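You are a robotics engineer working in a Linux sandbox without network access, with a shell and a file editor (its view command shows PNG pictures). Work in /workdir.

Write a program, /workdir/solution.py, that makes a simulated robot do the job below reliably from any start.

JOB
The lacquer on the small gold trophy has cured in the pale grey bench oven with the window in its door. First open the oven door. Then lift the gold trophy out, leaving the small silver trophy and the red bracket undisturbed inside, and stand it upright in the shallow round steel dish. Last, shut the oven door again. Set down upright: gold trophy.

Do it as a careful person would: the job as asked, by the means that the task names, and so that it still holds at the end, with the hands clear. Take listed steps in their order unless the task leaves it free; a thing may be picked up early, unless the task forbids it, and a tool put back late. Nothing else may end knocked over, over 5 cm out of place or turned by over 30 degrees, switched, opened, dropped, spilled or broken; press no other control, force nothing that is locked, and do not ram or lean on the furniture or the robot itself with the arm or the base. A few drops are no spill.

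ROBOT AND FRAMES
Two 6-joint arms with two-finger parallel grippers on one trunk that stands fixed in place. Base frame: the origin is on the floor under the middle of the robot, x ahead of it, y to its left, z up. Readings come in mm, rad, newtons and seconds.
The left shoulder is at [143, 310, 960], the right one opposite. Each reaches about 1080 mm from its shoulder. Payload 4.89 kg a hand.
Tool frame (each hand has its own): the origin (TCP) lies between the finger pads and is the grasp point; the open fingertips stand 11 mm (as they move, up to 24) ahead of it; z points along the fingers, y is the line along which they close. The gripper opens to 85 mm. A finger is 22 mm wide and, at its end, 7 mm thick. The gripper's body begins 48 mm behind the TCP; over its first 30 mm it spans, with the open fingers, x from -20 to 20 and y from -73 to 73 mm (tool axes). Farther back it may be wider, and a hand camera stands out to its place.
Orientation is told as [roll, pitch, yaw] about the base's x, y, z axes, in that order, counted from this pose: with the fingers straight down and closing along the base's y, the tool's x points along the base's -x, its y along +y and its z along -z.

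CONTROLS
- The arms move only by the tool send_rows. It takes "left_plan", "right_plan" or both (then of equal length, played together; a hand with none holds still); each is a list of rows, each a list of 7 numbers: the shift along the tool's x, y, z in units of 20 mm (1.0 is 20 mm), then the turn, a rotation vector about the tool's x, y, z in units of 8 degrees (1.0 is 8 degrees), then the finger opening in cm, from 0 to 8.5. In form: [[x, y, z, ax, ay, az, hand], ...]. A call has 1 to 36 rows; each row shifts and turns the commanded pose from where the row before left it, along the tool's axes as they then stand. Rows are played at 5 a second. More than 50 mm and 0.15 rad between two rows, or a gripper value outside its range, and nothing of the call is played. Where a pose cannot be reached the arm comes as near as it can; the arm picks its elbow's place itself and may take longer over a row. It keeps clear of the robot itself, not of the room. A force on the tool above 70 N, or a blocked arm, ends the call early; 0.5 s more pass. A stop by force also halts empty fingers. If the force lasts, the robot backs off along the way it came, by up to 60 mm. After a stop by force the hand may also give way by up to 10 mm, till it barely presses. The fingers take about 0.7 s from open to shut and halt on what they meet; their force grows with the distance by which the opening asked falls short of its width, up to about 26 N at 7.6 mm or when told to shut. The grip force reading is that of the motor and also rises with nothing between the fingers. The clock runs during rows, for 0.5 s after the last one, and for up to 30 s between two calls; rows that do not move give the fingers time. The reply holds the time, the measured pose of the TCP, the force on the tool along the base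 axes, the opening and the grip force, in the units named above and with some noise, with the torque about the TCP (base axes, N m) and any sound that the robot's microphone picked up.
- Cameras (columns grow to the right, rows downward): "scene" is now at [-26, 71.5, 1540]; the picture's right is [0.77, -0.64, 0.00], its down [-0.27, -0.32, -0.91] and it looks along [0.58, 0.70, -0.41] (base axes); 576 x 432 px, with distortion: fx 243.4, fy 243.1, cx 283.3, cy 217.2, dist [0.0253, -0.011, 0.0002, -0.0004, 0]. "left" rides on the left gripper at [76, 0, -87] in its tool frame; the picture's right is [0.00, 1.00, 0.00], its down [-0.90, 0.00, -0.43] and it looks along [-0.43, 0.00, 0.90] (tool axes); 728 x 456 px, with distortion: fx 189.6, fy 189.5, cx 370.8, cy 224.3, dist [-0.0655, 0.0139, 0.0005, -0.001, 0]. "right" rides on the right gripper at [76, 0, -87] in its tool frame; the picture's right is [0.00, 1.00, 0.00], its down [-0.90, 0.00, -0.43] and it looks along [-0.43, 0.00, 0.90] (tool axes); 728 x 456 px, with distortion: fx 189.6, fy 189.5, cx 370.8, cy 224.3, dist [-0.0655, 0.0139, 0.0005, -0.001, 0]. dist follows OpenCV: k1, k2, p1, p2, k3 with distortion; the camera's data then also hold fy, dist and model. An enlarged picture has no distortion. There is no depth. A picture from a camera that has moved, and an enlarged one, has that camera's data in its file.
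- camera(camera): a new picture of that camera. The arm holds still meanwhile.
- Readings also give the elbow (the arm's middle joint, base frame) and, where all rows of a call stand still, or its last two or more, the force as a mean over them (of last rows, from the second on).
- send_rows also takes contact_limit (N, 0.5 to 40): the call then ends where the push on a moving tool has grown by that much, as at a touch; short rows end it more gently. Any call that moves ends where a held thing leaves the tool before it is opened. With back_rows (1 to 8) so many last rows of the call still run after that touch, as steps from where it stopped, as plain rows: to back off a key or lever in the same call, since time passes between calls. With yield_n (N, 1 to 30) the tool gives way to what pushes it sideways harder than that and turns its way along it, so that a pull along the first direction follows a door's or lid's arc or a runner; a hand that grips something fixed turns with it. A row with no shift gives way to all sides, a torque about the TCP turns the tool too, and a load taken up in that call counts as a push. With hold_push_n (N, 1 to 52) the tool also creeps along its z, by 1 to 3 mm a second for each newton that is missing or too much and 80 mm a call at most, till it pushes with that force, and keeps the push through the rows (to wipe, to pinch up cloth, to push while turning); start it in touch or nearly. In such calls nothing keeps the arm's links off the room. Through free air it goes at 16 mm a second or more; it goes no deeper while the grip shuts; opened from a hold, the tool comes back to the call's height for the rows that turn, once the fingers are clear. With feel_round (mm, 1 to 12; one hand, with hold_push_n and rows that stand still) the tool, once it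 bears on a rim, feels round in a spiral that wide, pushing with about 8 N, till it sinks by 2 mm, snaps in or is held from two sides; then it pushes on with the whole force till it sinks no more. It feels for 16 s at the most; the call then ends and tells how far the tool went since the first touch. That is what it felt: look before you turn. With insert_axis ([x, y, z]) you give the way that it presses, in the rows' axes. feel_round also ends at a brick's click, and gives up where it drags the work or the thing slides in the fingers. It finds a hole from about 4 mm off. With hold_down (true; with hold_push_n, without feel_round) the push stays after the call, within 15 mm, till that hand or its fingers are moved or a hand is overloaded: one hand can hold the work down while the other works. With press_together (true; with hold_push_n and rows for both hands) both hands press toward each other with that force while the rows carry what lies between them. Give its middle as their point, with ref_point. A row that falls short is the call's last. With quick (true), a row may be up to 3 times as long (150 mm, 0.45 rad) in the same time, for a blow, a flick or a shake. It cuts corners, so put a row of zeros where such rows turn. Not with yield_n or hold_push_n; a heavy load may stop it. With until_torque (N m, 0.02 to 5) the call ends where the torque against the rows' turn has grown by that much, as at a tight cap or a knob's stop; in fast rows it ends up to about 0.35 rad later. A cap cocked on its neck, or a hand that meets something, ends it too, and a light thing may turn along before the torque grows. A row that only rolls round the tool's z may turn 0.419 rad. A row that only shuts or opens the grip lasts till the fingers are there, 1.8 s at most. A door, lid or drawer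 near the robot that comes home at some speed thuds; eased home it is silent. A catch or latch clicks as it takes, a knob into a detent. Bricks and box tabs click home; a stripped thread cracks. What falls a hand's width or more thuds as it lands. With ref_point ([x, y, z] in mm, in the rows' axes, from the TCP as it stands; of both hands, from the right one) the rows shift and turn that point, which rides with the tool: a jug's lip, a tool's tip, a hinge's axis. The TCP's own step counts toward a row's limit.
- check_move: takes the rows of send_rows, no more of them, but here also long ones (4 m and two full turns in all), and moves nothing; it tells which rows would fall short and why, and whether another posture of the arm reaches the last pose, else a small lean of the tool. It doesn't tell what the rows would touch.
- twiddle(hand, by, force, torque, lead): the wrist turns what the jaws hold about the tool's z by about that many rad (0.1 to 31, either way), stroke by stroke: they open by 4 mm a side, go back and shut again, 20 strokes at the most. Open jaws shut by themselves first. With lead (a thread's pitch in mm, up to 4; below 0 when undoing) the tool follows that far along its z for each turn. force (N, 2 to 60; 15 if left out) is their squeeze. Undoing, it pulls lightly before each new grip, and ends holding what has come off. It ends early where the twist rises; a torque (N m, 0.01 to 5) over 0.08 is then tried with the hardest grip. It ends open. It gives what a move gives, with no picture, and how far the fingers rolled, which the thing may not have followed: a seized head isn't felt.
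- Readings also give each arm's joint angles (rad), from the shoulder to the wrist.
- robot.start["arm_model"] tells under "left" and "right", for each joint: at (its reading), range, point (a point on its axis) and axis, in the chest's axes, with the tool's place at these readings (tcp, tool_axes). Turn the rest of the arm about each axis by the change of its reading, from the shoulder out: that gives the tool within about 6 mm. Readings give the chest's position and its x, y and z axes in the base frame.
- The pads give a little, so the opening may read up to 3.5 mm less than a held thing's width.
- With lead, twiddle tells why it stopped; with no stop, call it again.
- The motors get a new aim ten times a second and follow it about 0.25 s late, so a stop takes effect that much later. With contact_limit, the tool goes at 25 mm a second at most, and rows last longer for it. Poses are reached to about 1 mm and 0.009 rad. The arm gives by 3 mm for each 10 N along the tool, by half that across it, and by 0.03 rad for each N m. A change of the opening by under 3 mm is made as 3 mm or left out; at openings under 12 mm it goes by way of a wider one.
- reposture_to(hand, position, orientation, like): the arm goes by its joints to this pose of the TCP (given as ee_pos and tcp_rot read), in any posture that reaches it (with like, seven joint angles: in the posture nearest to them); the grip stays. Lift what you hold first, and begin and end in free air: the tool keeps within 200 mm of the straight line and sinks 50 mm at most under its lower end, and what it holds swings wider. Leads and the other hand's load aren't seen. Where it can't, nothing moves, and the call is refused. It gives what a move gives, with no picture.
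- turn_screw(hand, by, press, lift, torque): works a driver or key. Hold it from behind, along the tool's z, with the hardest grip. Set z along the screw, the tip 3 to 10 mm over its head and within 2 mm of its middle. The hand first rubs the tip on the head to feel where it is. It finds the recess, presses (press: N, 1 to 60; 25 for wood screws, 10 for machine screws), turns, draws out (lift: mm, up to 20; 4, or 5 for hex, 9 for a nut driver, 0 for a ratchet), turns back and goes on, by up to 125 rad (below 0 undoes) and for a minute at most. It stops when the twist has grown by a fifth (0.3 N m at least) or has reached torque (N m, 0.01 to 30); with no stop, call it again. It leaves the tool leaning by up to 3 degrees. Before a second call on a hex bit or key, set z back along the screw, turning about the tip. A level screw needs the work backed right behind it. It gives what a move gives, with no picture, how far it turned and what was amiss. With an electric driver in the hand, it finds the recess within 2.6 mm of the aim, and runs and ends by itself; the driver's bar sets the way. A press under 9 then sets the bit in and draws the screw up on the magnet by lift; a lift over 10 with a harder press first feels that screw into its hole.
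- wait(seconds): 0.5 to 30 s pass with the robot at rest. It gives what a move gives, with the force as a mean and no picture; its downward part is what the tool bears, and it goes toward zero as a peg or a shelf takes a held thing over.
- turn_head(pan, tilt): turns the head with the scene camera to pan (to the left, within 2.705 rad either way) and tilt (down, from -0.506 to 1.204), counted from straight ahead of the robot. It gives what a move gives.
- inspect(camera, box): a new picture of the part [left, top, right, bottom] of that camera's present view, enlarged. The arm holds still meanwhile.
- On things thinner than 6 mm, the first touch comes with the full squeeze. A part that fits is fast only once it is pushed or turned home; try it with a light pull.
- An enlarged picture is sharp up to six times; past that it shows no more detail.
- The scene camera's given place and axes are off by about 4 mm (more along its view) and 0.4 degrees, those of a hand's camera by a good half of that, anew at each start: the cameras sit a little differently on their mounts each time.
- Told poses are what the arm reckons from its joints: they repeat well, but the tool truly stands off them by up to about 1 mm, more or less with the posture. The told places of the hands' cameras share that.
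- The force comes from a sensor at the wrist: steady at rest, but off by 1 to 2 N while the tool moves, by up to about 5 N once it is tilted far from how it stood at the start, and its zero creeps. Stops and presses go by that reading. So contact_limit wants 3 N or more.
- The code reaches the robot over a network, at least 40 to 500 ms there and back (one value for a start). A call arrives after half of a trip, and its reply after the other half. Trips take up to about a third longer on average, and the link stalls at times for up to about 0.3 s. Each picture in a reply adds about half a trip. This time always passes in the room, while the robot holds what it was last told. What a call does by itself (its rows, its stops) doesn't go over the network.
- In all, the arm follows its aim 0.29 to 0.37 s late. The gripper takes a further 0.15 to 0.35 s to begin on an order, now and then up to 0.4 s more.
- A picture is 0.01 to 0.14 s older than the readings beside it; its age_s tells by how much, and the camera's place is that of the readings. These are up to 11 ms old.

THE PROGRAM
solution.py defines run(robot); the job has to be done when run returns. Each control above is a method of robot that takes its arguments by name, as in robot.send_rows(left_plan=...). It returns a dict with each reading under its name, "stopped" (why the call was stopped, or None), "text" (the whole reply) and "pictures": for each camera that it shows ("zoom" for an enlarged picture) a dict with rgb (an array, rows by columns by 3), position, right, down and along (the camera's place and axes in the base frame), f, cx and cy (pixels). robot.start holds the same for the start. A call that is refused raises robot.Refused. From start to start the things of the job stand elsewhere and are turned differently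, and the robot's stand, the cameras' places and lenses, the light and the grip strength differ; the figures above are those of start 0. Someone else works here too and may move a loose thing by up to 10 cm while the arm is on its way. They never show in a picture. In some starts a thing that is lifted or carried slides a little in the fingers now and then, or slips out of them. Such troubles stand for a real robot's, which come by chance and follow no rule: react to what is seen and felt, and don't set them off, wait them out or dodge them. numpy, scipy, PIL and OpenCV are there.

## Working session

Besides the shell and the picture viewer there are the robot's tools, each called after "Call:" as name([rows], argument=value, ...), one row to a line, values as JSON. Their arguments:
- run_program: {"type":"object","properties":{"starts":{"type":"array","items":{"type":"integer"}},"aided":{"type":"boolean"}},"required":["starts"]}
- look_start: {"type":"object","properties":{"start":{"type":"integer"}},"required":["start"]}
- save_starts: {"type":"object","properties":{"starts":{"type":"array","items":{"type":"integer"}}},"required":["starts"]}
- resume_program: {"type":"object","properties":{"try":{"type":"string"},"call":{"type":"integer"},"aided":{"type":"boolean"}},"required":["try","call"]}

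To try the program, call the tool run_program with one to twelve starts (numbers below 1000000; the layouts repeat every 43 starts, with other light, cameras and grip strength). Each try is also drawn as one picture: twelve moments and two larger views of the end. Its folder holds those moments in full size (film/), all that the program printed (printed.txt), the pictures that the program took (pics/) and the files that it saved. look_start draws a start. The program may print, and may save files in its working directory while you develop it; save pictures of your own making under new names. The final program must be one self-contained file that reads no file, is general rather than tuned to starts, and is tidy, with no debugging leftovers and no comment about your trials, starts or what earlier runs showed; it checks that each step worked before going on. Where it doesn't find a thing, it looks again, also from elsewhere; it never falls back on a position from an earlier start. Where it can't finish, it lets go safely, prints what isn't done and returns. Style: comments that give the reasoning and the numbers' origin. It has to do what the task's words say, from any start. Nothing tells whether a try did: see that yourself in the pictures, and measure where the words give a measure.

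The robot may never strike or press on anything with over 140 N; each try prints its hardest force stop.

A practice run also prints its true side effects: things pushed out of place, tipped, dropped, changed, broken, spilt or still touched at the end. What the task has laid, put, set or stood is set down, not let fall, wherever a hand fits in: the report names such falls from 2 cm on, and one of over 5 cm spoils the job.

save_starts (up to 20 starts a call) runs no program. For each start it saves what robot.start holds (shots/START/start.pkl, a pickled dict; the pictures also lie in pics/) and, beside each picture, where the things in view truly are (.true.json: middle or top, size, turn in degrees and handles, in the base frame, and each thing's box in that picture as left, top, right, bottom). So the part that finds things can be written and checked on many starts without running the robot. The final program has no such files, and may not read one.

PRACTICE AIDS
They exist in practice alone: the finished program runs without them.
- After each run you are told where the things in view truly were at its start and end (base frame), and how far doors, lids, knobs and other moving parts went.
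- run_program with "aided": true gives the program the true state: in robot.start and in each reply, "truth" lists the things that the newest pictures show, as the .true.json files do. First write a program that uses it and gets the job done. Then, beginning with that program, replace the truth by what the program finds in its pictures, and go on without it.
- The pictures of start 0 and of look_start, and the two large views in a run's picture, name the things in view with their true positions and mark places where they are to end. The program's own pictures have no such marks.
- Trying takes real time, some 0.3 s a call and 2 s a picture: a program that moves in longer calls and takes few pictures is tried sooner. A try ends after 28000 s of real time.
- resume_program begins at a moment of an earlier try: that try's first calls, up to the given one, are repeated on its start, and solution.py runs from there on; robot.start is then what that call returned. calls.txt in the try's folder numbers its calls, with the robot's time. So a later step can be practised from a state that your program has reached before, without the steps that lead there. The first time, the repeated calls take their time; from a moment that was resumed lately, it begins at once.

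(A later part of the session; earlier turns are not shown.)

```bash
cd /workdir; cat dev/src/6_job.py
```

```text
# ---------------------------------------------------------------------------
# The job
# ---------------------------------------------------------------------------

WIDE_OPEN = DOOR_STOP - np.radians(1)
AT_CATCH = 0.08  # the door's angle within which its catch pulls

# What to enlarge, in the oven's frame; the fingers in the tool's.
OVEN_FRONT = box_corners((-10, -530, -10), (30, 20, 350))
OVEN_INSIDE = box_corners((45, -335, 85), (280, -25, 215))
DOOR_SWEEP = box_corners((-380, -380, 0), (30, 150, 340))
FINGERS = box_corners((-15, -60, -55), (15, 60, 15))

# Places for a hand's camera in the oven's frame, each with a roll.  Two views
# rolled against each other show how the camera truly sits on the hand.
EYES_SHUT = [((-330, -60, 330), 1.3), ((-300, -260, 300), -1.3)]
EYES_OPEN = [("left", (-200, -170, 240), 1.3), ("left", (-230, -60, 290), -1.3),
             ("right", (-200, -330, 280), 1.3), ("right", (-230, -210, 300), -1.3)]
EYES_NEARER = [("left", (-90, -80, 270), 0), ("right", (-90, -280, 270), 0), ("right", (-140, -180, 180), 0)]
BOTH_SIDES = [(-140, 120, 210), (-140, -120, 210)]  # from a thing on the bench


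def stretch_of_bench(y, half):
    """An area, and the corners of the space above it.  Behind it stand the oven and other people's things."""
    return ((BENCH_EDGE, 220), (y - half, y + half)), box_corners((BENCH_EDGE, y - half, 0), (200, y + half, 60))


class Job(Worker):
    def __init__(self, robot):
        super().__init__(robot)
        self.finger_views, self.oven_views = [], []  # all that tell about the oven's place and the cameras' mounts
        self.gold_views = []  # those that show the gold trophy where it is now
        self.confirmed = False  # a full search has found it just where the one before did
        self.dish_place = None  # where the dish stood, if it had to make way for the door

    # -- the oven ------------------------------------------------------------

    def refit_oven(self, reaches):
        return fit_oven(self.room, self.mounts, self.oven_views, self.finger_views, reaches) > 0.5

    def find_oven(self):
        for hand, arm in self.arms.items():
            position, axes = arm.measured()
            box = self.body.box_round(hand, position + FINGERS @ axes.T)
            self.finger_views.append((self.enlarge(hand, box), position, axes))
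        for pan in (None, 0.0, 0.8, -0.8):
            if pan is not None:
                self.body.turn_head(pan, 0.5)
            self.room.origin, self.room.yaw = np.zeros(3), 0.0
            whole = [0, 0, *self.body.cameras["scene"].size.tolist()]
            place = spot_oven(self.behind_arms(self.enlarge("scene", whole)))
            if place is not None:
                self.room.origin, self.room.yaw = place[:3], place[3]
                self.oven_views = [self.look("scene", OVEN_FRONT)]
                if self.refit_oven((20, 12, 7, 5)):
                    return
        raise Trouble("the oven was not found")

    def study_oven(self):
        """Measure the oven closely, with the hand that is to open it."""
        hand = self.best_swing(WIDE_OPEN).posture.hand
        for eye, roll in EYES_SHUT:
            seeing = self.move_eye([hand, OTHER[hand]], eye, (20, -255, 170), roll)
            if seeing:
                self.oven_views.append(self.look(seeing, OVEN_FRONT))
        if not self.refit_oven((14, 9, 6, 4)):
            raise Trouble("the close views do not show the oven where the head saw it")

    # -- the door ------------------------------------------------------------

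    def best_swing(self, goal):
        options = swings(self.at_home(), goal)
        if not options:
            raise Trouble("the door's handle is out of reach")
        return options[0]

    def swing_door(self, swing):
        """Take the handle, swing the door as planned, let go, and look how it stands."""
        arm = self.take(swing.posture)
        arm.grip(HANDLE_OPENING)
        self.go(arm, swing.poses[0])
        self.follow_dish([self.look("scene", round_about(self.room.dish, 160))], self.room.gold)
        if not self.dish_in_way() and 6 < arm.grip(0) < 14:  # the bar is 10 mm thick
            clicks = self.body.clicks
            path = respace(swing.poses, np.interp(swing.angles, [0.03, 0.15], [2.5, 20]))
            caught = self.room.handle_angle(path[1:, :3]) < AT_CATCH
            # The catch takes up to 40 N; elsewhere the door runs freely unless something is in its way.
            arrived = all(arm.follow(poses, None if at_catch else 30) for poses, at_catch in stretches(path, caught))
            if arrived and swing.angles[-1] == 0 and self.body.clicks == clicks:
                push = np.r_[turn_z(self.room.yaw) @ (14, 0, 0), 0, 0, 0]  # the arm gives by 3 mm for each 10 N
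                arm.follow(straight(path[-1], path[-1] + push, 1)[1:], contact_limit=40)
                arm.follow(path[-1:])
            self.room.door = max(self.room.handle_angle(arm.measured()[0]), 0.0)
        arm.grip(HANDLE_OPENING)
        self.park(arm)
        self.look_at_door()

    def look_at_door(self):
        """The hand knows best where it left the door, unless the head sees that it did not stay there."""
        box = self.body.box_round("scene", self.room.to_base(DOOR_SWEEP))
        seen = spot_door(self.behind_arms(self.enlarge("scene", box)))
        if seen is not None and abs(seen - self.room.door) > 0.025:
            self.room.door = seen

    def open_door(self):
        for _ in range(3):
            self.make_way()
            swing = self.best_swing(WIDE_OPEN)
            if swing.angles[-1] - self.room.door < 0.15:
                break
            self.swing_door(swing)
            if self.room.door > WIDE_OPEN - 0.15:
                break
        if self.room.door < 0.9:
            raise Trouble("the door did not open far enough")

    def shut_door(self):
        for _ in range(4):
            if self.room.door < 0.012:  # from 0.02 on the catch draws it home
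                return
            self.make_way()
            gold = self.room.gold
            if gold is not None and not gold.on_shelf and in_sweep(gold.middle, TROPHY_HEIGHT / 2, self.room.door):
                raise Trouble("the gold trophy is in the door's way")
            self.swing_door(self.best_swing(0.0))
            if gold is None and self.room.door > AT_CATCH:
                raise Trouble("something is in the door's way, and it may be the gold trophy")
        raise Trouble("the door did not shut")

    # -- the dish, where it stands in the door's way ---------------------------

    def dish_in_way(self):
        return in_sweep(self.room.dish, DISH_RADIUS + 2, DOOR_STOP)  # the door's lower edge is below the rim

    def push_dish(self, y):
        """Push the dish along the bench to y, with the trophy if that is in it, and look where it got to."""
        dish, loaded = self.room.dish, self.in_dish()
        shift = np.array([0, y - dish[1], 0])
        push = plan_push(self.at_home(), shift)
        if push is None:
            raise Trouble("no hand has room to push the dish")
        arm = self.take(push.posture)
        arm.grip(PUSH_OPENING)
        way = self.go(arm, push.start, until=110)
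        seen = self.follow_dish([self.look(arm.hand, round_about(dish, 160))], self.room.gold)
        if seen and np.linalg.norm(self.room.dish - dish) < 12:
            start, end = np.add([push.start, push.end], np.r_[turn_z(self.room.yaw) @ (self.room.dish - dish), 0, 0, 0])
            self.go(arm, start, way)
            arm.follow(straight(start, end, 5)[1:], contact_limit=12)  # it slides at a few newtons
            shift += self.room.to_oven(arm.position) - self.room.to_oven(end[:3])  # less, if the hand was stopped
            arm.follow(straight(arm.pose(), arm.pose() - np.r_[25 * leaning(end[3], np.pi / 2), 0, 0, 0], 10)[1:])
            self.room.dish = self.room.dish + shift
            if loaded:
                self.room.gold = Trophy(self.room.gold.foot + shift)
        if loaded:
            self.check_stood(arm)
            if not self.in_dish():
                self.move_trophy()
        else:
            self.find_dish()

    def make_way(self):
        for _ in range(4):
            if not self.dish_in_way():
                return
            if self.dish_place is None:
                self.dish_place = self.room.dish
            self.push_dish(-np.sqrt((DOOR_WIDTH + DISH_RADIUS + 15) ** 2 - self.room.dish[0] ** 2))
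        raise Trouble("the dish could not be pushed out of the door's way")

    def put_dish_back(self):
        for _ in range(4):
            if self.dish_place is None or np.linalg.norm(self.room.dish - self.dish_place) < 30:  # 50 are allowed
                return
            self.push_dish(self.dish_place[1])
        raise Trouble("the dish could not be pushed back to where it stood")

    # -- finding the loose things ----------------------------------------------

    def survey(self):
        """Find the things on the shelf.  False if the gold trophy is not among them."""
        views = []
        for eyes in (EYES_OPEN, EYES_NEARER):
            for hand, eye, roll in eyes:
                if self.move_eye([hand], eye, (120, -200, 160), roll):
                    self.oven_views.append(self.look(hand, OVEN_FRONT))
                    views.append(self.look(hand, OVEN_INSIDE))
            self.park_both()
            views.append(self.look("scene", OVEN_FRONT))
            self.oven_views.append(views[-1])
            self.refit_oven((9, 6, 4))
            gold, silver, bracket = spot_shelf(views, self.room)
            if all(thing is not None for thing in (gold, silver, bracket)):
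                break
        if silver is None or bracket is None:
            raise Trouble("the silver trophy or the bracket cannot be seen, so the hand could not keep clear of it")
        self.room.silver, self.room.bracket = silver, bracket
        if gold is not None:
            self.room.gold, self.gold_views = gold, hidden_by(silver, views)
        return gold is not None

    def search_bench(self, y):
        """Look for the gold trophy on the bench round y, roughly and then closely.  False if it is not there."""
        area, corners = stretch_of_bench(y, 200)
        clear = replace(self.room, gold=None, dish=None)
        views = self.look_round(corners, [(-170, 110, 300), (-170, -110, 300)])
        guess, plainness = spot_gold(views, clear, area, 0)
        if plainness < FAINT:
            return False
        self.room.gold = guess
        views += self.look_round(round_about(guess.middle, 80), BOTH_SIDES)
        gold, plainness = spot_gold(views, clear, guess.middle[:2, None] + (-60, 61), 0)
        if gold.stands:  # on the bench, or a little higher in the dish
            gold, plainness = fit_trophy(views, gold, (6, 6, 5), 0)
        self.room.gold, self.gold_views = gold, views
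        return plainness > PLAIN

    def find_gold(self):
        """Find the gold trophy anew, beginning where it was last."""
        last = self.room.gold
        searches = [self.survey] + [partial(self.search_bench, y) for y in (-180, -520, -860)]
        if last is not None and not last.on_shelf:
            searches.insert(0, partial(self.search_bench, last.middle[1]))
        if not any(search() for search in searches):
            self.room.gold = None
            raise Trouble("the gold trophy is neither in the oven nor on the bench")

    def find_dish(self):
        for offsets in ([], [(-200, 0, 380)]):
            for y in (-600, 0, -1150):  # beside the oven, before it, and farther along
                area, corners = stretch_of_bench(y, 330)
                dish = spot_dish(hidden_by(self.room.gold, self.look_round(corners, offsets)), area)
                if dish is not None:
                    self.room.dish = dish
                    return
        raise Trouble("the steel dish was not found")

    def follow_dish(self, views, trophy):
        """Note the dish's place anew if these views show it; someone may have moved it by up to 100 mm."""
        dish = spot_dish(hidden_by(trophy, views), self.room.dish[:2, None] + (-125, 125))
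        if dish is not None:
            self.room.dish = dish
        return dish is not None

    # -- moving the trophy -------------------------------------------------------

    def check_others(self, arm):
        """Before the hand enters the oven: are the things that it is to pass still where they were?"""
        silver, bracket = self.room.silver, self.room.bracket
        views = hidden_by(self.room.gold, [self.look(arm.hand, OVEN_INSIDE)])
        moved = is_gone(views, silver, golden=False) or bracket_is_gone(*hidden_by(silver, views), bracket)
        if moved and not self.confirmed:
            raise Trouble("the silver trophy or the bracket is no longer where it was")

    def check_gold(self, arm):
        """Look at the trophy from the approaching hand; better its place, or find that it was moved."""
        gold = self.room.gold
        views = hidden_by(self.room.silver, [self.look(arm.hand, round_about(gold.middle, 110))])
        scope = gold.play * [(12, 12, 3), (0.1, 0.1, 0.1)]
        seen, plainness = fit_trophy(views, gold, *scope)
        if plainness > PLAIN:
            # One view tells well where across the picture it is, and less well how far.
            shift, sight = seen.middle - gold.middle, unit(gold.middle - views[0].eye)
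            moved = np.linalg.norm(np.cross(shift, sight)) > 5 or abs(shift @ sight) > 10
        elif is_gone(views, gold):
            moved = True
        else:  # its place is hidden, but it may show somewhere else
            seen, plainness = spot_gold(views, replace(self.room, gold=None, dish=None),
                                        gold.middle[:2, None] + (-140, 140), SHELF * gold.on_shelf)
            moved = plainness > PLAIN and np.linalg.norm(seen.middle - gold.middle) > 15
        if not moved:
            self.gold_views += views
            self.room.gold, _ = fit_trophy(self.gold_views, gold, *(scope / 3))
        elif not self.confirmed:  # one view does not outweigh two full searches
            raise Trouble("the gold trophy is no longer where it was")

    def pick_up(self, arm, plan):
        """Go to the grasp in stages, looking again after each, and lift the trophy."""
        arm.grip(plan.grasp.opening)
        way = plan.way_in
        for distance in (230, 120, 55, 0):
            way = self.go(arm, grasp_poses(self.room, plan.grasp, self.room.gold)[0], way, distance)
            if distance == 230 and self.room.gold.on_shelf:
                self.check_others(arm)
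            if distance:
                self.check_gold(arm)
        if not LEAST_GRIP < arm.grip(0) < 52:
            arm.grip(plan.grasp.opening)
            raise Trouble("the fingers did not close on the gold trophy")
        arm.taken = arm.hold = plan.grasp._replace(opening=arm.width())
        self.drive(arm, straight(arm.pose(), raised(self.now(), arm.hold, arm.pose(), self.room.gold.on_shelf), 3))
        if not self.room.gold.stands:
            self.check_hold(arm)

    def carry(self, arm, place, way):
        """Bring the trophy just above a place, looking on the way.  Returns the place, for the dish may move."""
        to_dish = place.foot is self.room.dish
        for distance in (140, 0, 0, 0):
            aim, room = set_down_pose(self.now(), arm.hold, place)
            if room < LEAST_ROOM:
                raise Trouble("the hand cannot put the trophy there as it holds it now")
            way = self.go(arm, raised(self.now(), arm.hold, aim, place.on_shelf), way, distance)
            if to_dish or not distance:
                views = self.check_hold(arm, round_about(place.foot, 150 * to_dish))
                if to_dish and self.follow_dish(views, self.held(arm)):
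                    place = Trophy(self.room.dish)
            if not distance and lengths(set_down_pose(self.now(), arm.hold, place)[0] - aim) < 15:
                break
        return place

    def lower(self, arm, end, depth):
        """Go down to a pose and on by up to depth, till something bears the trophy.  False if nothing does."""
        hanging = arm.lifting_force()
        near, deepest = end + [0, 0, 8, 0, 0, 0], end - [0, 0, depth, 0, 0, 0]
        path = np.r_[straight(arm.pose(), near, 5), straight(near, deepest, 1 + depth / 100)]
        rooms = replace(self.now(), gold=None).gaps(arm.posture, path, GRIP_WIDTH)[:, FINGER_BALLS:].min(1)
        path = path[np.minimum.accumulate(rooms) > min(LEAST_ROOM, rooms[0] - 1)]  # only the fingers may touch
        # The force is up to 2 N off while the tool moves, so the lightest stop may be a false
        # one.  It counts if most of the trophy's 2.3 N are off the hand; else a firmer touch tells.
        if not self.follow(arm, path[1:], contact_limit=3) and arm.lifting_force() - hanging > 1.5:
            return True
        return not self.follow(arm, path[path[:, 2] < arm.position[2]], contact_limit=5)

    def put_down(self, arm, place, way=None):
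        """Carry the trophy to a place, set it down by touch, and let go."""
        for _ in range(3):
            place, way = self.carry(arm, place, way), None
            hover, end = arm.pose(), set_down_pose(self.now(), arm.hold, place)[0]
            # A touch that comes much too early is one on the dish's rim.
            if self.lower(arm, end, depth=16) and (arm.position[2] - end[2] < 14 or place.foot is not self.room.dish):
                held = self.held(arm)
                return self.release(arm, Trophy(held.foot) if place.stands else held)
            self.follow(arm, straight(arm.pose(), hover, 8)[1:])
        raise Trouble("the trophy does not come to rest where it should")

    def put_aside(self, arm):
        """Be rid of the trophy without dropping it: in a free place near by, or failing that right below."""
        self.check_hold(arm)
        places = [place for place in free_places(self.now()) if set_down_pose(self.now(), arm.hold, place)[1] > 4]
        foot = self.held(arm).foot
        for place in sorted(places, key=lambda place: np.linalg.norm(place.foot - foot))[:3]:
            if arm.hold:
                with suppress(Trouble):
                    self.put_down(arm, place)
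        if arm.hold:
            self.lower(arm, arm.pose() - [0, 0, 10, 0, 0, 0], depth=max(self.held(arm).foot[2], 0) + 10)
            held = self.held(arm)
            self.release(arm, Trophy(held.foot) if held.axis[2] > 0.97 else held)

    def let_go(self):
        for arm in self.arms.values():
            if arm.hold:
                self.put_aside(arm)

    def check_stood(self, arm):
        """Draw the hand back and look whether the trophy is as it was put, and where the dish is."""
        gold, home = self.room.gold, home_pose(arm.posture)
        points = round_about(gold.middle, 100)
        way = self.go(arm, home, until=np.linalg.norm(home[:3] - arm.position) - 110)
        views = [self.look(arm.hand, points)]
        self.go(arm, home, way)
        self.park(arm)
        views.append(self.look("scene", points))
        seen, plainness = fit_trophy(views, gold, (14, 14, 5), 0.4)
        if gold.on_shelf or not gold.stands or plainness < PLAIN or seen.axis[2] < 0.985:
            self.find_gold()
        else:
            self.room.gold, self.gold_views = fit_trophy(views, Trophy(seen.foot), (5, 5, 3), 0)[0], views
        if not gold.on_shelf and not self.follow_dish(views, self.room.gold):
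            self.find_dish()

    def in_dish(self):
        """Whether the gold trophy stands on the dish's floor with all of its block."""
        gold = self.room.gold
        return gold is not None and gold.stands and np.linalg.norm(gold.foot - self.room.dish) < DISH_FLOOR_RADIUS - 13

    def move_trophy(self):
        self.find_gold()
        self.find_dish()
        for _ in range(20):
            before, plan = self.room.gold, plan_fetch(self.at_home())
            try:
                if plan is None:
                    raise Trouble("no hand can reach the gold trophy without disturbing something")
                arm = self.take(plan.grasp.posture)
                self.pick_up(arm, plan)
                self.put_down(arm, plan.place, plan.way_out)
                self.check_stood(arm)
            except Trouble as trouble:
                if plan is None and self.confirmed:
                    raise
                print(f"Looking again: {trouble}.")
                self.let_go()
                self.find_gold()
                self.find_dish()
            if self.in_dish():
                return
            self.confirmed = np.linalg.norm(self.room.gold.middle - before.middle) < 5
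        raise Trouble("too many tries went wrong")

    # -- all of it -----------------------------------------------------------

    def attempt(self, aim, *steps):
        """Do steps in turn; if one fails, tell what is not done and why."""
        try:
            for step in steps:
                step()
        except Trouble as trouble:
            print(f"NOT DONE: {aim}, because {trouble}.")
            return False
        return True

    def run(self):
        if not self.attempt("the whole job", self.raise_arms, self.find_oven, self.study_oven, self.find_dish):
            return
        opened = self.attempt("opening the door and moving the trophy", self.open_door)
        moved = opened and self.attempt("standing the gold trophy in the dish", self.move_trophy)
        shut = self.attempt("shutting the door", self.let_go, self.shut_door)
        tidy = self.attempt("putting the dish back", self.put_dish_back)
        if self.attempt("clearing the hands", self.park_both) and moved and shut and tidy:
            print("Done: the gold trophy stands in the dish and the oven is shut.")


def run(robot):
    Job(robot).run()
```

```bash
cd /workdir; cat dev/src/5_body.py; cat dev/q7.py dev/off.py; cat dev/logged.py; cat dev/chaos_drop.py; cat dev/build.py
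```

```text
# ---------------------------------------------------------------------------
# Driving the arms
# ---------------------------------------------------------------------------

class Arm:
    """One arm.  Rows are steps from the pose last commanded, so that is kept here."""

    def __init__(self, body, hand):
        self.body, self.hand = body, hand
        self.posture = Posture(hand, False, False)  # as it stands at the start, fingers down
        self.opening = 85.0
        self.taken = self.hold = None  # the grasp as the fingers closed, and as it is now while they have the trophy
        self.position, self.axes = self.measured()
        self.heading = (0.0, np.pi / 2)  # about the yaw and pitch last commanded
        self.adrift = True  # the commanded pose is known only as well as the arm reached it

    def reading(self, name):
        return self.body.reply[f"{self.hand}_{name}"]

    def measured(self):
        return np.array(self.reading("ee_pos"), float), axes_from_orientation(self.reading("tcp_rot"))

    def joints(self):
        return np.delete(self.reading("joint angles"), 2)  # the third of the seven never moves

    def width(self):
        return float(np.clip(self.reading("gripper_width"), 0, 85))

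    def pose(self):
        return poses_of(self.posture, self.position[None], self.axes[None], self.heading)[0]

    def follow(self, path, contact_limit=None):
        """Go through these poses, a row each where that is allowed.  False if the arm was stopped."""
        options = {"contact_limit": contact_limit} if contact_limit else {}
        steps, position, axes = [], self.position, self.axes
        for goal, goal_axes in zip(path, tool_axes(self.posture, path)):
            turn = Rotation.from_matrix(axes.T @ goal_axes).as_rotvec()
            parts = 1 + int(max(np.linalg.norm(goal[:3] - position) / 45, np.linalg.norm(turn) / 0.14))
            shift = (goal[:3] - position) / parts
            for _ in range(parts):
                row = [*(shift @ axes / 20), *(np.degrees(turn) / parts / 8), self.opening / 10]
                position, axes = position + shift, axes @ Rotation.from_rotvec(turn / parts).as_matrix()
                steps.append((row, position, axes, goal[3:5]))
        for first in range(0, len(steps), 36):
            rows, positions, axes, headings = zip(*steps[first:first + 36])
            reply = self.body.call("send_rows", **{f"{self.hand}_plan": list(rows)}, **options)
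            if reply["stopped"] or "out of reach" in reply["text"]:
                self.position, self.axes = self.measured()  # the robot goes on from where it stopped
                self.heading = headings[np.abs(axes - self.axes).sum((1, 2)).argmin()]
                self.adrift = True
                return False
            self.position, self.axes, self.heading = positions[-1], axes[-1], headings[-1]
        return True

    def grip(self, opening):
        """Drive the fingers to an opening; returns the width at which they stand."""
        self.opening = float(opening)
        self.follow(np.tile(self.pose(), (3, 1)))
        return self.width()

    def lifting_force(self):
        """The upward force on the tool at rest.  Its zero wanders, so only changes count."""
        self.body.call("wait", seconds=0.5)
        return self.reading("force")[2]

    def reposture(self, joints):
        position, axes, _ = forward(self.hand, joints)
        self.body.call("reposture_to", hand=self.hand, position=position.tolist(),
                       orientation=orientation_from_axes(axes).tolist(), like=np.insert(joints, 2, 0).tolist())
        self.position, self.axes, self.heading, self.adrift = position, axes, (0.0, 0.0), False
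        if np.abs(self.joints() - joints).max() > 0.2:
            raise Trouble(f"the {self.hand} arm did not take the posture asked")

    def change_posture(self, posture):
        """From its home pose in one posture to that in another.

        The arm stands upright, swings round by the outside, away from the head,
        flips its wrist up there, and leans over again.
        """
        def upright(posture):
            front = Posture(self.hand, False, posture.over != posture.back)  # the same sense of the wrist
            return np.r_[home_joints(posture)[0], 0.0, 0.5, home_joints(front)[3:]]

        stages = [home_joints(self.posture), upright(self.posture), upright(posture), home_joints(posture)]
        for start, goal, steps in zip(stages, stages[1:], (2, 5, 2)):  # an odd number skips the straight wrist
            for joints in np.linspace(start, goal, steps + 1)[1:]:
                self.reposture(joints)
        self.posture = posture


class Body:
    """The robot with its newest readings."""

    def __init__(self, robot):
        self.robot, self.reply = robot, robot.start
        self.arms = {hand: Arm(self, hand) for hand in SIDE}
        self.cameras = {name: Camera(picture) for name, picture in robot.start["pictures"].items()}
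        self.camera_turns = {hand: arm.axes.T @ self.cameras[hand].axes for hand, arm in self.arms.items()}
        self.clicks = 0  # heard so far

    def call(self, control, **arguments):
        try:
            reply = getattr(self.robot, control)(**arguments)
        except self.robot.Refused as refusal:
            raise Trouble(f"{control} was refused: {refusal}") from refusal
        self.reply = {**self.reply, **reply}  # a picture's reply has no readings
        self.clicks += "click" in reply["text"]
        return reply

    def turn_head(self, pan, tilt):
        self.call("turn_head", pan=float(np.clip(pan, -2.7, 2.7)), tilt=float(np.clip(tilt, -0.5, 1.2)))
        self.cameras["scene"] = Camera(self.call("camera", camera="scene")["pictures"]["scene"])

    def box_round(self, name, points):
        """The part of a camera's picture that shows these points; the head turns to them if need be."""
        if name in self.arms:
            position, axes = self.arms[name].measured()
            self.cameras[name].position = position + axes @ CAMERA_PLACE
            self.cameras[name].axes = axes @ self.camera_turns[name]
        elif not self.cameras[name].shows(points):
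            x, y, z = points.mean(0) - self.cameras[name].position
            self.turn_head(np.arctan2(y, x), np.arctan2(-z, np.hypot(x, y)))
        return self.cameras[name].box_round(points)


class Worker:
    """The robot in its room: it moves along planned paths and takes pictures."""

    def __init__(self, robot):
        self.body = Body(robot)
        self.arms = self.body.arms
        self.room = Room(np.zeros(3), 0.0)  # the base frame, until the oven is found
        self.mounts = {name: np.zeros(6) for name in MOUNT_ERRORS}

    # -- moving --------------------------------------------------------------

    def now(self):
        """The room with the arms as they stand."""
        return replace(self.room, parked={hand: arm.joints() for hand, arm in self.arms.items()})

    def at_home(self):
        """The room as it will be when each arm in turn finds the other parked."""
        parked = {hand: home_joints(arm.posture._replace(back=False)) for hand, arm in self.arms.items()}
        return replace(self.room, parked=parked)

    def gaps(self, arm):
        room = self.now()
        if arm.hold:
            return carry_gaps(room, arm.hold)
        if room.clearance(arm.posture, arm.pose()[None], arm.width())[0] < -4:
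            room.gold = None  # a guess of its place that lies within the hand must not hold the hand fast
        return partial(room.gaps, arm.posture, opening=arm.width())

    def follow(self, arm, path, contact_limit=None):
        """As Arm.follow, and it notices if the trophy has slipped out."""
        arrived = arm.follow(path, contact_limit)
        if arm.hold and (arm.width() if arrived else arm.grip(0)) < LEAST_GRIP:
            # Until it is seen again, take it to stand right below.  Shut fingers may bear on its rim then.
            x, y, _ = self.held(arm).middle
            self.release(arm, Trophy(np.array([x, y, SHELF if x > 50 and y > -330 else 0])))
            raise Trouble("the gold trophy slipped out of the fingers")
        return arrived

    def drive(self, arm, path):
        """Follow a path.  False if stopped.

        Where there is little room, or the trophy is carried in the oven, go slowly and stop at the first touch.
        """
        narrow = (self.gaps(arm)(path).min(1) < 7) | bool(arm.hold) & (self.room.to_oven(path[:, :3])[:, 0] > 40)
        careful = np.convolve(narrow, np.ones(5))[3:-2] > 0
        return all(self.follow(arm, poses, 9 if slowly else None) for poses, slowly in stretches(path, careful))

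    def go(self, arm, goal, hint=None, until=0):
        """Move toward a pose, till the TCP is within until of it.  Returns the rest of the way, a hint for later."""
        for _ in range(3):
            if lengths(goal - arm.pose()) < 1:
                return None
            level = arm.hold and self.room.gold.stands and self.held(arm).on_shelf
            path = find_path(self.gaps(arm), arm.pose(), goal, hint, level)
            if path is None:
                raise Trouble(f"there is no free way for the {arm.hand} arm")
            stop = max(np.flatnonzero(np.linalg.norm(path[:, :3] - goal[:3], axis=1) >= until), default=0)
            if stop == 0 or self.drive(arm, path[:stop + 1]):
                return path[stop:]
            if arm.hold:  # the trophy may have shifted in the fingers, before the touch or by it
                self.check_hold(arm)
            hint = None
        raise Trouble(f"the {arm.hand} arm was stopped again and again")

    def park(self, arm):
        """Bring an arm home, leaning forward, where it is out of the other's way."""
        self.go(arm, home_pose(arm.posture))
        if arm.posture.back:
            arm.change_posture(Posture(arm.hand, False, False))
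        if arm.adrift:
            arm.reposture(home_joints(arm.posture))

    def park_both(self):
        for arm in sorted(self.arms.values(), key=lambda arm: arm.position[2]):  # the one at work first
            self.park(arm)

    def take(self, posture):
        """The arm for this posture, ready in it, with the other arm parked."""
        self.park(self.arms[OTHER[posture.hand]])
        arm = self.arms[posture.hand]
        if arm.posture != posture:
            self.go(arm, home_pose(arm.posture))
            arm.change_posture(posture)
        return arm

    def raise_arms(self):
        """From the start pose straight up and in, then tip the hands toward the bench."""
        for arm in self.arms.values():
            home = home_pose(arm.posture)
            start = np.r_[arm.position, 0, np.pi / 2, 0]
            above = np.r_[home[:3] + (-50, 0, 10), start[3:]]
            if not arm.follow(np.r_[straight(start, above, 30)[1:], straight(above, home, 30)[1:]]):
                raise Trouble(f"the {arm.hand} arm could not be raised")
            arm.reposture(home_joints(arm.posture))

    # -- looking -------------------------------------------------------------

    def enlarge(self, camera, box):
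        picture = self.body.call("inspect", camera=camera, box=box)["pictures"]["zoom"]
        return View(camera, picture, self.mounts[camera], self.room)

    def behind_arms(self, view):
        screens = np.vstack([robot_balls(hand, arm.joints(), arm.width()) for hand, arm in self.arms.items()])
        margin = 10 if view.name == "scene" else 3  # a hand's camera knows well where its own fingers are
        return view.behind(np.c_[self.room.to_oven(screens[:, :3]), screens[:, 3] + margin])

    def look(self, camera, points):
        """An enlarged view of these points of the oven's frame, which knows what the arms and the oven hide."""
        view = self.behind_arms(self.enlarge(camera, self.body.box_round(camera, self.room.to_base(points))))
        view.mind_oven()
        return view

    def move_eye(self, hands, eye, target, roll):
        """Bring the camera of the first of these hands that has room for it near eye.  Returns that hand, or None."""
        for hand in hands:
            posture = self.arms[hand].posture._replace(back=False)
            pose = lookout(self.at_home(), posture, np.array(eye), np.array(target), roll, self.arms[hand].width())
            if pose is not None:
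                with suppress(Trouble):  # one view the fewer is no reason to give up
                    self.go(self.take(posture), pose)
                    return hand
        return None

    def look_round(self, points, offsets):
        """Views of these points from the head, and by a hand from each of these offsets from their middle."""
        self.park_both()
        views, middle = [self.look("scene", points)], points.mean(0)
        hands = sorted(SIDE, key=lambda hand: np.linalg.norm(self.room.to_base(middle) - arm_base(hand)))
        for offset in offsets:
            hand = self.move_eye(hands, middle + offset, middle, 0.0)
            if hand:
                views.append(self.look(hand, points))
        return views

    # -- the trophy in the hand ------------------------------------------------

    def held(self, arm):
        """The trophy where the hand has it."""
        (foot,), (axis,) = in_hand(arm.hold)
        position, axes = arm.measured()
        return Trophy(self.room.to_oven(position + axes @ foot), turn_z(-self.room.yaw) @ axes @ axis)

    def check_hold(self, arm, points=np.zeros((0, 3))):
        """Look how the trophy sits in the hand.  Returns the views, which also show these points."""
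        points = np.r_[points, round_about(self.room.to_oven(arm.position), 90)]
        views = [self.look(camera, points) for camera in (arm.hand, "scene")]
        swing = 0.6 if self.room.gold.stands else 1.5  # one that was taken lying may come to hang
        widening = arm.width() - arm.taken.opening
        hold, plainness = fit_hold(views, self.room, arm.taken, arm.pose(), swing, widening)
        if plainness > PLAIN or widening > 3:  # once it has surely sunk, even a faint fit is the better guess
            arm.hold = hold
        return views

    def release(self, arm, gold):
        """Note where the trophy is left, and open the fingers as far as there is room for them."""
        self.room.gold, arm.hold = gold, None
        openings = np.arange(LET_GO_WIDTH - 4, 85, 4)
        rooms = self.now().clearance(arm.posture, np.tile(arm.pose(), (len(openings), 1)), openings)
        arm.grip(openings[rooms.argmax()])
from off import *
for k,xy in ((10,(-8,-338)),(1,(-70,-300)),(9,(-60,-200))):
    room=room_of(k); room.parked={h:home_joints(Posture(h,False,False)) for h in SIDE}
    room.gold=Trophy(np.r_[xy,104.],leaning(0,np.pi)); out=str(k)
    for step in range(4):
        t0=time.time(); p=plan_fetch(room)
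        if p is None: out+=' NO %.0fs'%(time.time()-t0); break
        kind='dish' if p.place.foot is room.dish else ('stand' if p.place.stands else 'LAY')
        out+=' | %s m%.0f %s %.0fs'%(gs(p.grasp).replace('  ',' '),p.merit,kind,time.time()-t0)
        if kind=='dish': break
        room.gold=p.place
    print(out,flush=True)
import sys,json,time,os; sys.path.insert(0,'/workdir/dev')
os.environ['OMP_NUM_THREADS']=os.environ['OPENBLAS_NUM_THREADS']='1'
from sol import *
np.set_printoptions(precision=2,suppress=True,linewidth=170)
LL=json.load(open('/workdir/dev/layouts.json'))
def room_of(k,door=109):
    L=LL[str(k)]; b=L['bracket']
    return Room(np.array(L['piv']),np.radians(L['ang']),np.radians(door),Trophy(np.r_[L['gold'][:2],SHELF]),Trophy(np.r_[L['silver'][:2],SHELF]),None if b is None else np.r_[b[:2],np.radians(b[2])],np.r_[L['dish'][:2],DISH_FLOOR])
def nm(p): return p.hand[0].upper()+' B'[p.back]+'uo'[p.over]
def gs(g): return '%s y%3.0f p%3.0f r%4.0f h%3.0f s%2.0f w%2.0f'%(nm(g.posture),*np.degrees(g[1:4]),*g[4:7])+(" k%.0f"%np.degrees(g.skew) if g.skew else "")


# ---- development only: logging
import time as _time, json as _json, pickle as _pickle, traceback as _tb
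np.set_printoptions(precision=1,suppress=True,linewidth=170)
_LOG=open('log.txt','w')
def log(*a): print(*a,file=_LOG,flush=True)
def _nm(p): return p.hand[0].upper()+' B'[p.back]+'uo'[p.over]
def _gs(g): return '%s y%3.0f p%3.0f r%4.0f h%3.0f s%2.0f w%2.0f'%(_nm(g.posture),*np.degrees(g[1:4]),*g[4:7])+(' k%.0f'%np.degrees(g.skew) if g.skew else '')
def _ts(t): return 'None' if t is None else '%s%s'%(t.foot,'' if t.stands else ' ax[%.2f %.2f %.2f]'%tuple(t.axis))
_N=[0]; _TRUTH={}; _META=[]; _JOB=[]; _PICS=[0]
_call=Body.call
def _truth(r):
    tr=[t for t in r.get('truth',[]) if t['name']=='trophy']
    for t in r.get('truth',[]):
        if t['name']!='trophy': _TRUTH[t['name']]=t
    if len(tr)==2: _TRUTH['gold'],_TRUTH['silver']=tr
    elif len(tr)==1 and 'silver' in _TRUTH:
        _TRUTH['silver' if np.linalg.norm(np.subtract(tr[0]['centre'],_TRUTH['silver']['centre']))<20 else 'gold']=tr[0]
def _tt(name):
    return _JOB[0].room.to_oven(_TRUTH[name]['centre']) if name in _TRUTH and 'centre' in _TRUTH[name] else ''
def call(self,control,**a):
    try: r=_call(self,control,**a)
    except Trouble as e:
        _N[0]+=1; log('  #%d REFUSED'%_N[0],e); raise
    _N[0]+=1; _truth(r)
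    ex=[l for l in r['text'].split('\n') if not l.startswith(('left_','right_','chest','head','clock','stopped','stops so')) and 'joints allow' not in l]
    h='left' if 'left_plan' in a or a.get('hand')=='left' else 'right'
    if control in('send_rows','reposture_to'):
        log('  #%d %.0fs %s %s n%d %s'%(_N[0],r['clock'],h[0],control[:4],len(a.get(h+'_plan',[])),'cl%d'%a['contact_limit'] if 'contact_limit' in a else ''),_JOB[0].room.to_oven(r[h+'_ee_pos']),'F',r[h+'_force'],'w',r[h+'_gripper_width'],('STOP '+r['stopped'][:150]) if r['stopped'] else '',' | '.join(ex)[:220])
    if control=='wait': log('  #%d wait'%_N[0],r['left_force'],r['right_force'])
    if control=='inspect':
        j=_JOB[0]; p=r['pictures']['zoom']
        _META.append(dict(n=_N[0],camera=a['camera'],tag=list(_STACK),door=j.room.door,joints={h:x.joints() for h,x in j.arms.items()},width={h:x.width() for h,x in j.arms.items()},tool={h:x.measured() for h,x in j.arms.items()},
            truth=dict(_TRUTH),origin=j.room.origin,yaw=j.room.yaw,mounts=copy.deepcopy(j.mounts),
            room={k:(tuple(v) if isinstance(v,tuple) else v) for k,v in vars(j.room).items()},hold={h:x.hold and (tuple(x.hold[0]),*x.hold[1:]) for h,x in j.arms.items()}))
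        _pickle.dump(_META,open('meta.pkl','wb')); log('  #%d look'%_N[0],a['camera'],a['box'])
    return r
Body.call=call
_STACK=[]
def _trace(name,after=None):
    f=getattr(Job,name)
    def g(self,*a,**k):
        log('>'*(len(_STACK)+1),name); _STACK.append(name); t=_time.process_time()
        try: r=f(self,*a,**k)
        except Trouble as e:
            log('<'*len(_STACK),name,'TROUBLE',e); raise
        finally: _STACK.pop()
        if after: log('<'*(len(_STACK)+1),name,'cpu %.0fs'%(_time.process_time()-t),*after(self,r,*a))
        return r
    setattr(Job,name,g)
_init=Job.__init__
def _i(self,robot):
    _JOB.append(self); _truth(robot.start); _init(self,robot)
Job.__init__=_i
_oven=lambda s,r,*a:(s.room.origin,'%.2f'%np.degrees(s.room.yaw))
_gold=lambda s,r,*a:(r,'gold',_ts(s.room.gold),'true mid',_tt('gold'))
_dish=lambda s,r,*a:(r,'dish',s.room.dish,[_tt(k) for k in _TRUTH if 'dish' in k])
_door=lambda s,r,*a:('door %.1f'%np.degrees(s.room.door),'clicks',s.body.clicks)
for _n,_a in dict(find_oven=_oven,study_oven=_oven,swing_door=_door,look_at_door=_door,
    survey=lambda s,r:(*_gold(s,r),'silver',_ts(s.room.silver),_tt('silver'),'bracket',s.room.bracket),
    search_bench=_gold,find_dish=_dish,follow_dish=_dish,check_gold=_gold,check_stood=_gold,release=_gold,
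    check_hold=lambda s,r,arm,*a:(_gs(arm.hold),'held',_ts(s.held(arm)),'mid',s.held(arm).middle,'true',_tt('gold')),
    lower=lambda s,r,*a:(r,),check_others=None,push_dish=_dish,pick_up=None,carry=None,put_down=None,put_aside=None).items():
    if hasattr(Job,_n): _trace(_n,_a)
def _wrap(name,show):
    f=globals()[name]
    def g(*a,**k):
        t=_time.process_time(); r=f(*a,**k); log('   ',name,*show(r,*a,**k),'%.1fs'%(_time.process_time()-t)); return r
    globals()[name]=g
def _shp(p,gaps,start,goal,*a,**k):
    e=gaps(np.array([start,goal])); return ('ends',e.min(1),e.argmin(1),None if p is None else 'n%d room %.1f'%(len(p),gaps(respace(p,3.)).min()))
_wrap('find_path',_shp)
_wrap('fit_oven',lambda r,*a:('%.2f'%r,))
_wrap('fit_trophy',lambda r,*a,**k:(_ts(r[0]),'plain %.2f'%r[1]))
_wrap('fit_hold',lambda r,*a:(_gs(r[0]),'plain %.2f'%r[1]))
_wrap('spot_gold',lambda r,*a:(_ts(r[0]),'plain %.2f'%r[1]))
_wrap('spot_door',lambda r,*a:(r and np.degrees(r),))
_wrap('spot_dish',lambda r,*a:(r,))
_wrap('spot_oven',lambda r,*a:(r,))
_opts=grasp_options
def grasp_options(*a):
    for p in _opts(*a):
        log('OPTION',_gs(p[0])); yield p
_wrap("plan_fetch",lambda r,*a:("PLAN",r and _gs(r.grasp),r and _ts(r.place),r and "m%.1f"%r.merit))
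_run=run
def run(robot):
    try: _run(robot)
    except Exception:
        log(_tb.format_exc()); raise
    finally: log('END cpu %.0f s, %d calls'%(_time.process_time(),_N[0]))


# ---- development only: open the fingers once in mid-carry, to practise the recovery
_rng=np.random.default_rng(); _DROP=dict(after=float(_rng.choice([15,60,120,200,280,360])),done=False,gone=0.)
_follow=Arm.follow
def follow(self,path,contact_limit=None):
    o=dict(contact_limit=contact_limit)
    if self.hold and not _DROP['done'] and _STACK and _STACK[-1]=='carry' and len(path):
        d=_DROP['gone']+np.cumsum(np.linalg.norm(np.diff(np.r_[[self.position],path[:,:3]],axis=0),axis=1))
        room=_JOB[0].room
        near=np.linalg.norm((room.to_oven(path[:,:3])-room.dish)[:,:2],axis=1)<130
        k=np.flatnonzero((d>_DROP['after'])|near)
        if len(k):
            _DROP['done']=True
            if not _follow(self,path[:k[0]+1],**o): return False
            log('CHAOS drop after',_DROP['after'],room.to_oven(self.position))
            self.grip(min(self.width()+14,85)); self.grip(0)
            return False
        _DROP['gone']=d[-1]
    return _follow(self,path,**o)
Arm.follow=follow
import glob,sys
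src=''.join(open(f).read() for f in sorted(glob.glob('/workdir/dev/src/*.py')))
open('/workdir/dev/sol.py','w').write(src)
if len(sys.argv)>1:
    extra=''.join(open('/workdir/dev/'+f).read() for f in sys.argv[1:] if f!='final')
    open('/workdir/solution.py','w').write(src+extra)
```

```bash
cd /workdir; ls -d */ ; ls tries 2>/dev/null | tail -5; d=$(ls -d */054* 2>/dev/null | head -1); echo $d; grep -E "PLAN|search_bench cpu|TROUBLE" $d/log.txt | cut -c1-170 | head -50
```

```text
__pycache__/
dev/
pics/
runs/
shots/
start0/
runs/054_start1042
< search_bench cpu 6s False gold [-304.6   62.1    0. ] true mid [  -8. -339.   52.]
< search_bench cpu 9s True gold [  -7.9 -338.7  104. ] ax[0.00 0.00 -1.00] true mid [  -7.7 -338.3   52.7]
    plan_fetch PLAN L o y  9 p -3 r-178 h 48 s 7 w84 [-101.5 -483.1    4. ] m-9.6 24.6s
<< carry TROUBLE the hand cannot put the trophy there as it holds it now
< put_down TROUBLE the hand cannot put the trophy there as it holds it now
< search_bench cpu 11s True gold [  -6.4 -340.4  104. ] ax[0.00 0.00 -1.00] true mid [  -6.7 -338.3   52.7]
    plan_fetch PLAN L o y 16 p -3 r-178 h 49 s 8 w58 [-101.4 -483.2    4. ] m-9.6 25.9s
<< carry TROUBLE the hand cannot put the trophy there as it holds it now
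< put_down TROUBLE the hand cannot put the trophy there as it holds it now
< search_bench cpu 11s True gold [  -7.6 -341.5  104. ] ax[0.00 0.00 -1.00] true mid [  -7.7 -340.3   52.7]
    plan_fetch PLAN L o y 14 p -3 r-178 h 48 s 7 w81 [-101.4 -482.8    4. ] m-9.6 25.5s
<< carry TROUBLE the hand cannot put the trophy there as it holds it now
< put_down TROUBLE the hand cannot put the trophy there as it holds it now
< search_bench cpu 12s True gold [  -8.4 -342.   104. ] ax[0.00 0.00 -1.00] true mid [  -8.7 -340.3   52.7]
    plan_fetch PLAN L o y  3 p -3 r-177 h 49 s 8 w83 [-101.6 -483.     4. ] m-9.7 25.3s
<< carry TROUBLE the hand cannot put the trophy there as it holds it now
< put_down TROUBLE the hand cannot put the trophy there as it holds it now
< search_bench cpu 11s True gold [  -8.9 -343.2  104. ] ax[0.00 0.00 -1.00] true mid [  -9.7 -341.3   52.7]
    plan_fetch PLAN L o y 22 p -3 r-178 h 49 s 7 w54 [-101.4 -483.1    4. ] m-9.7 26.6s
<< carry TROUBLE the hand cannot put the trophy there as it holds it now
< put_down TROUBLE the hand cannot put the trophy there as it holds it now
< search_bench cpu 11s True gold [  -9.8 -342.7  104. ] ax[0.00 0.00 -1.00] true mid [  -9.7 -341.3   52.7]
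    plan_fetch PLAN L o y 23 p -3 r-178 h 48 s 7 w77 [-101.5 -483.3    4. ] m-9.6 26.1s
<< carry TROUBLE the hand cannot put the trophy there as it holds it now
< put_down TROUBLE the hand cannot put the trophy there as it holds it now
< search_bench cpu 11s True gold [ -10.8 -343.7  104. ] ax[0.00 0.00 -1.00] true mid [ -11.7 -342.3   52.7]
    plan_fetch PLAN L o y 23 p -3 r-178 h 49 s 8 w65 [-101.3 -483.3    4. ] m-9.7 29.7s
<< carry TROUBLE the hand cannot put the trophy there as it holds it now
< put_down TROUBLE the hand cannot put the trophy there as it holds it now
< search_bench cpu 12s True gold [ -10.9 -344.4  104. ] ax[0.00 0.00 -1.00] true mid [ -11.7 -343.3   52.7]
    plan_fetch PLAN L o y 13 p -3 r-178 h 49 s 7 w61 [-101.5 -482.5    4. ] m-9.6 31.2s
<< carry TROUBLE the hand cannot put the trophy there as it holds it now
< put_down TROUBLE the hand cannot put the trophy there as it holds it now
< search_bench cpu 13s True gold [ -11.1 -345.3  104. ] ax[0.00 0.00 -1.00] true mid [ -11.7 -343.3   52.7]
    plan_fetch PLAN L o y 10 p -3 r-178 h 49 s 8 w61 [-101.5 -482.9    4. ] m-9.5 26.8s
<< carry TROUBLE the hand cannot put the trophy there as it holds it now
< put_down TROUBLE the hand cannot put the trophy there as it holds it now
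< search_bench cpu 10s True gold [ -11. -346.  104.] ax[0.00 0.00 -1.00] true mid [ -11.7 -344.3   52.7]
    plan_fetch PLAN L o y 28 p -3 r-178 h 49 s 8 w58 [-101.4 -482.5    4. ] m-9.6 29.2s
<< carry TROUBLE the hand cannot put the trophy there as it holds it now
< put_down TROUBLE the hand cannot put the trophy there as it holds it now
< search_bench cpu 11s True gold [ -11.7 -345.9  104. ] ax[0.00 0.00 -1.00] true mid [ -11.7 -344.3   52.7]
    plan_fetch PLAN L o y  3 p -3 r-178 h 48 s 7 w69 [-101.4 -483.2    4. ] m-9.6 28.6s
<< carry TROUBLE the hand cannot put the trophy there as it holds it now
< put_down TROUBLE the hand cannot put the trophy there as it holds it now
< search_bench cpu 11s True gold [ -11.4 -347.2  104. ] ax[0.00 0.00 -1.00] true mid [ -11.7 -345.3   52.7]
    plan_fetch PLAN L o y  8 p -4 r-178 h 49 s 9 w73 [-101.3 -483.     4. ] m-9.7 29.0s
<< carry TROUBLE the hand cannot put the trophy there as it holds it now
< put_down TROUBLE the hand cannot put the trophy there as it holds it now
< search_bench cpu 11s True gold [ -10.7 -348.3  104. ] ax[0.00 0.00 -1.00] true mid [ -11.7 -347.3   52.7]
```

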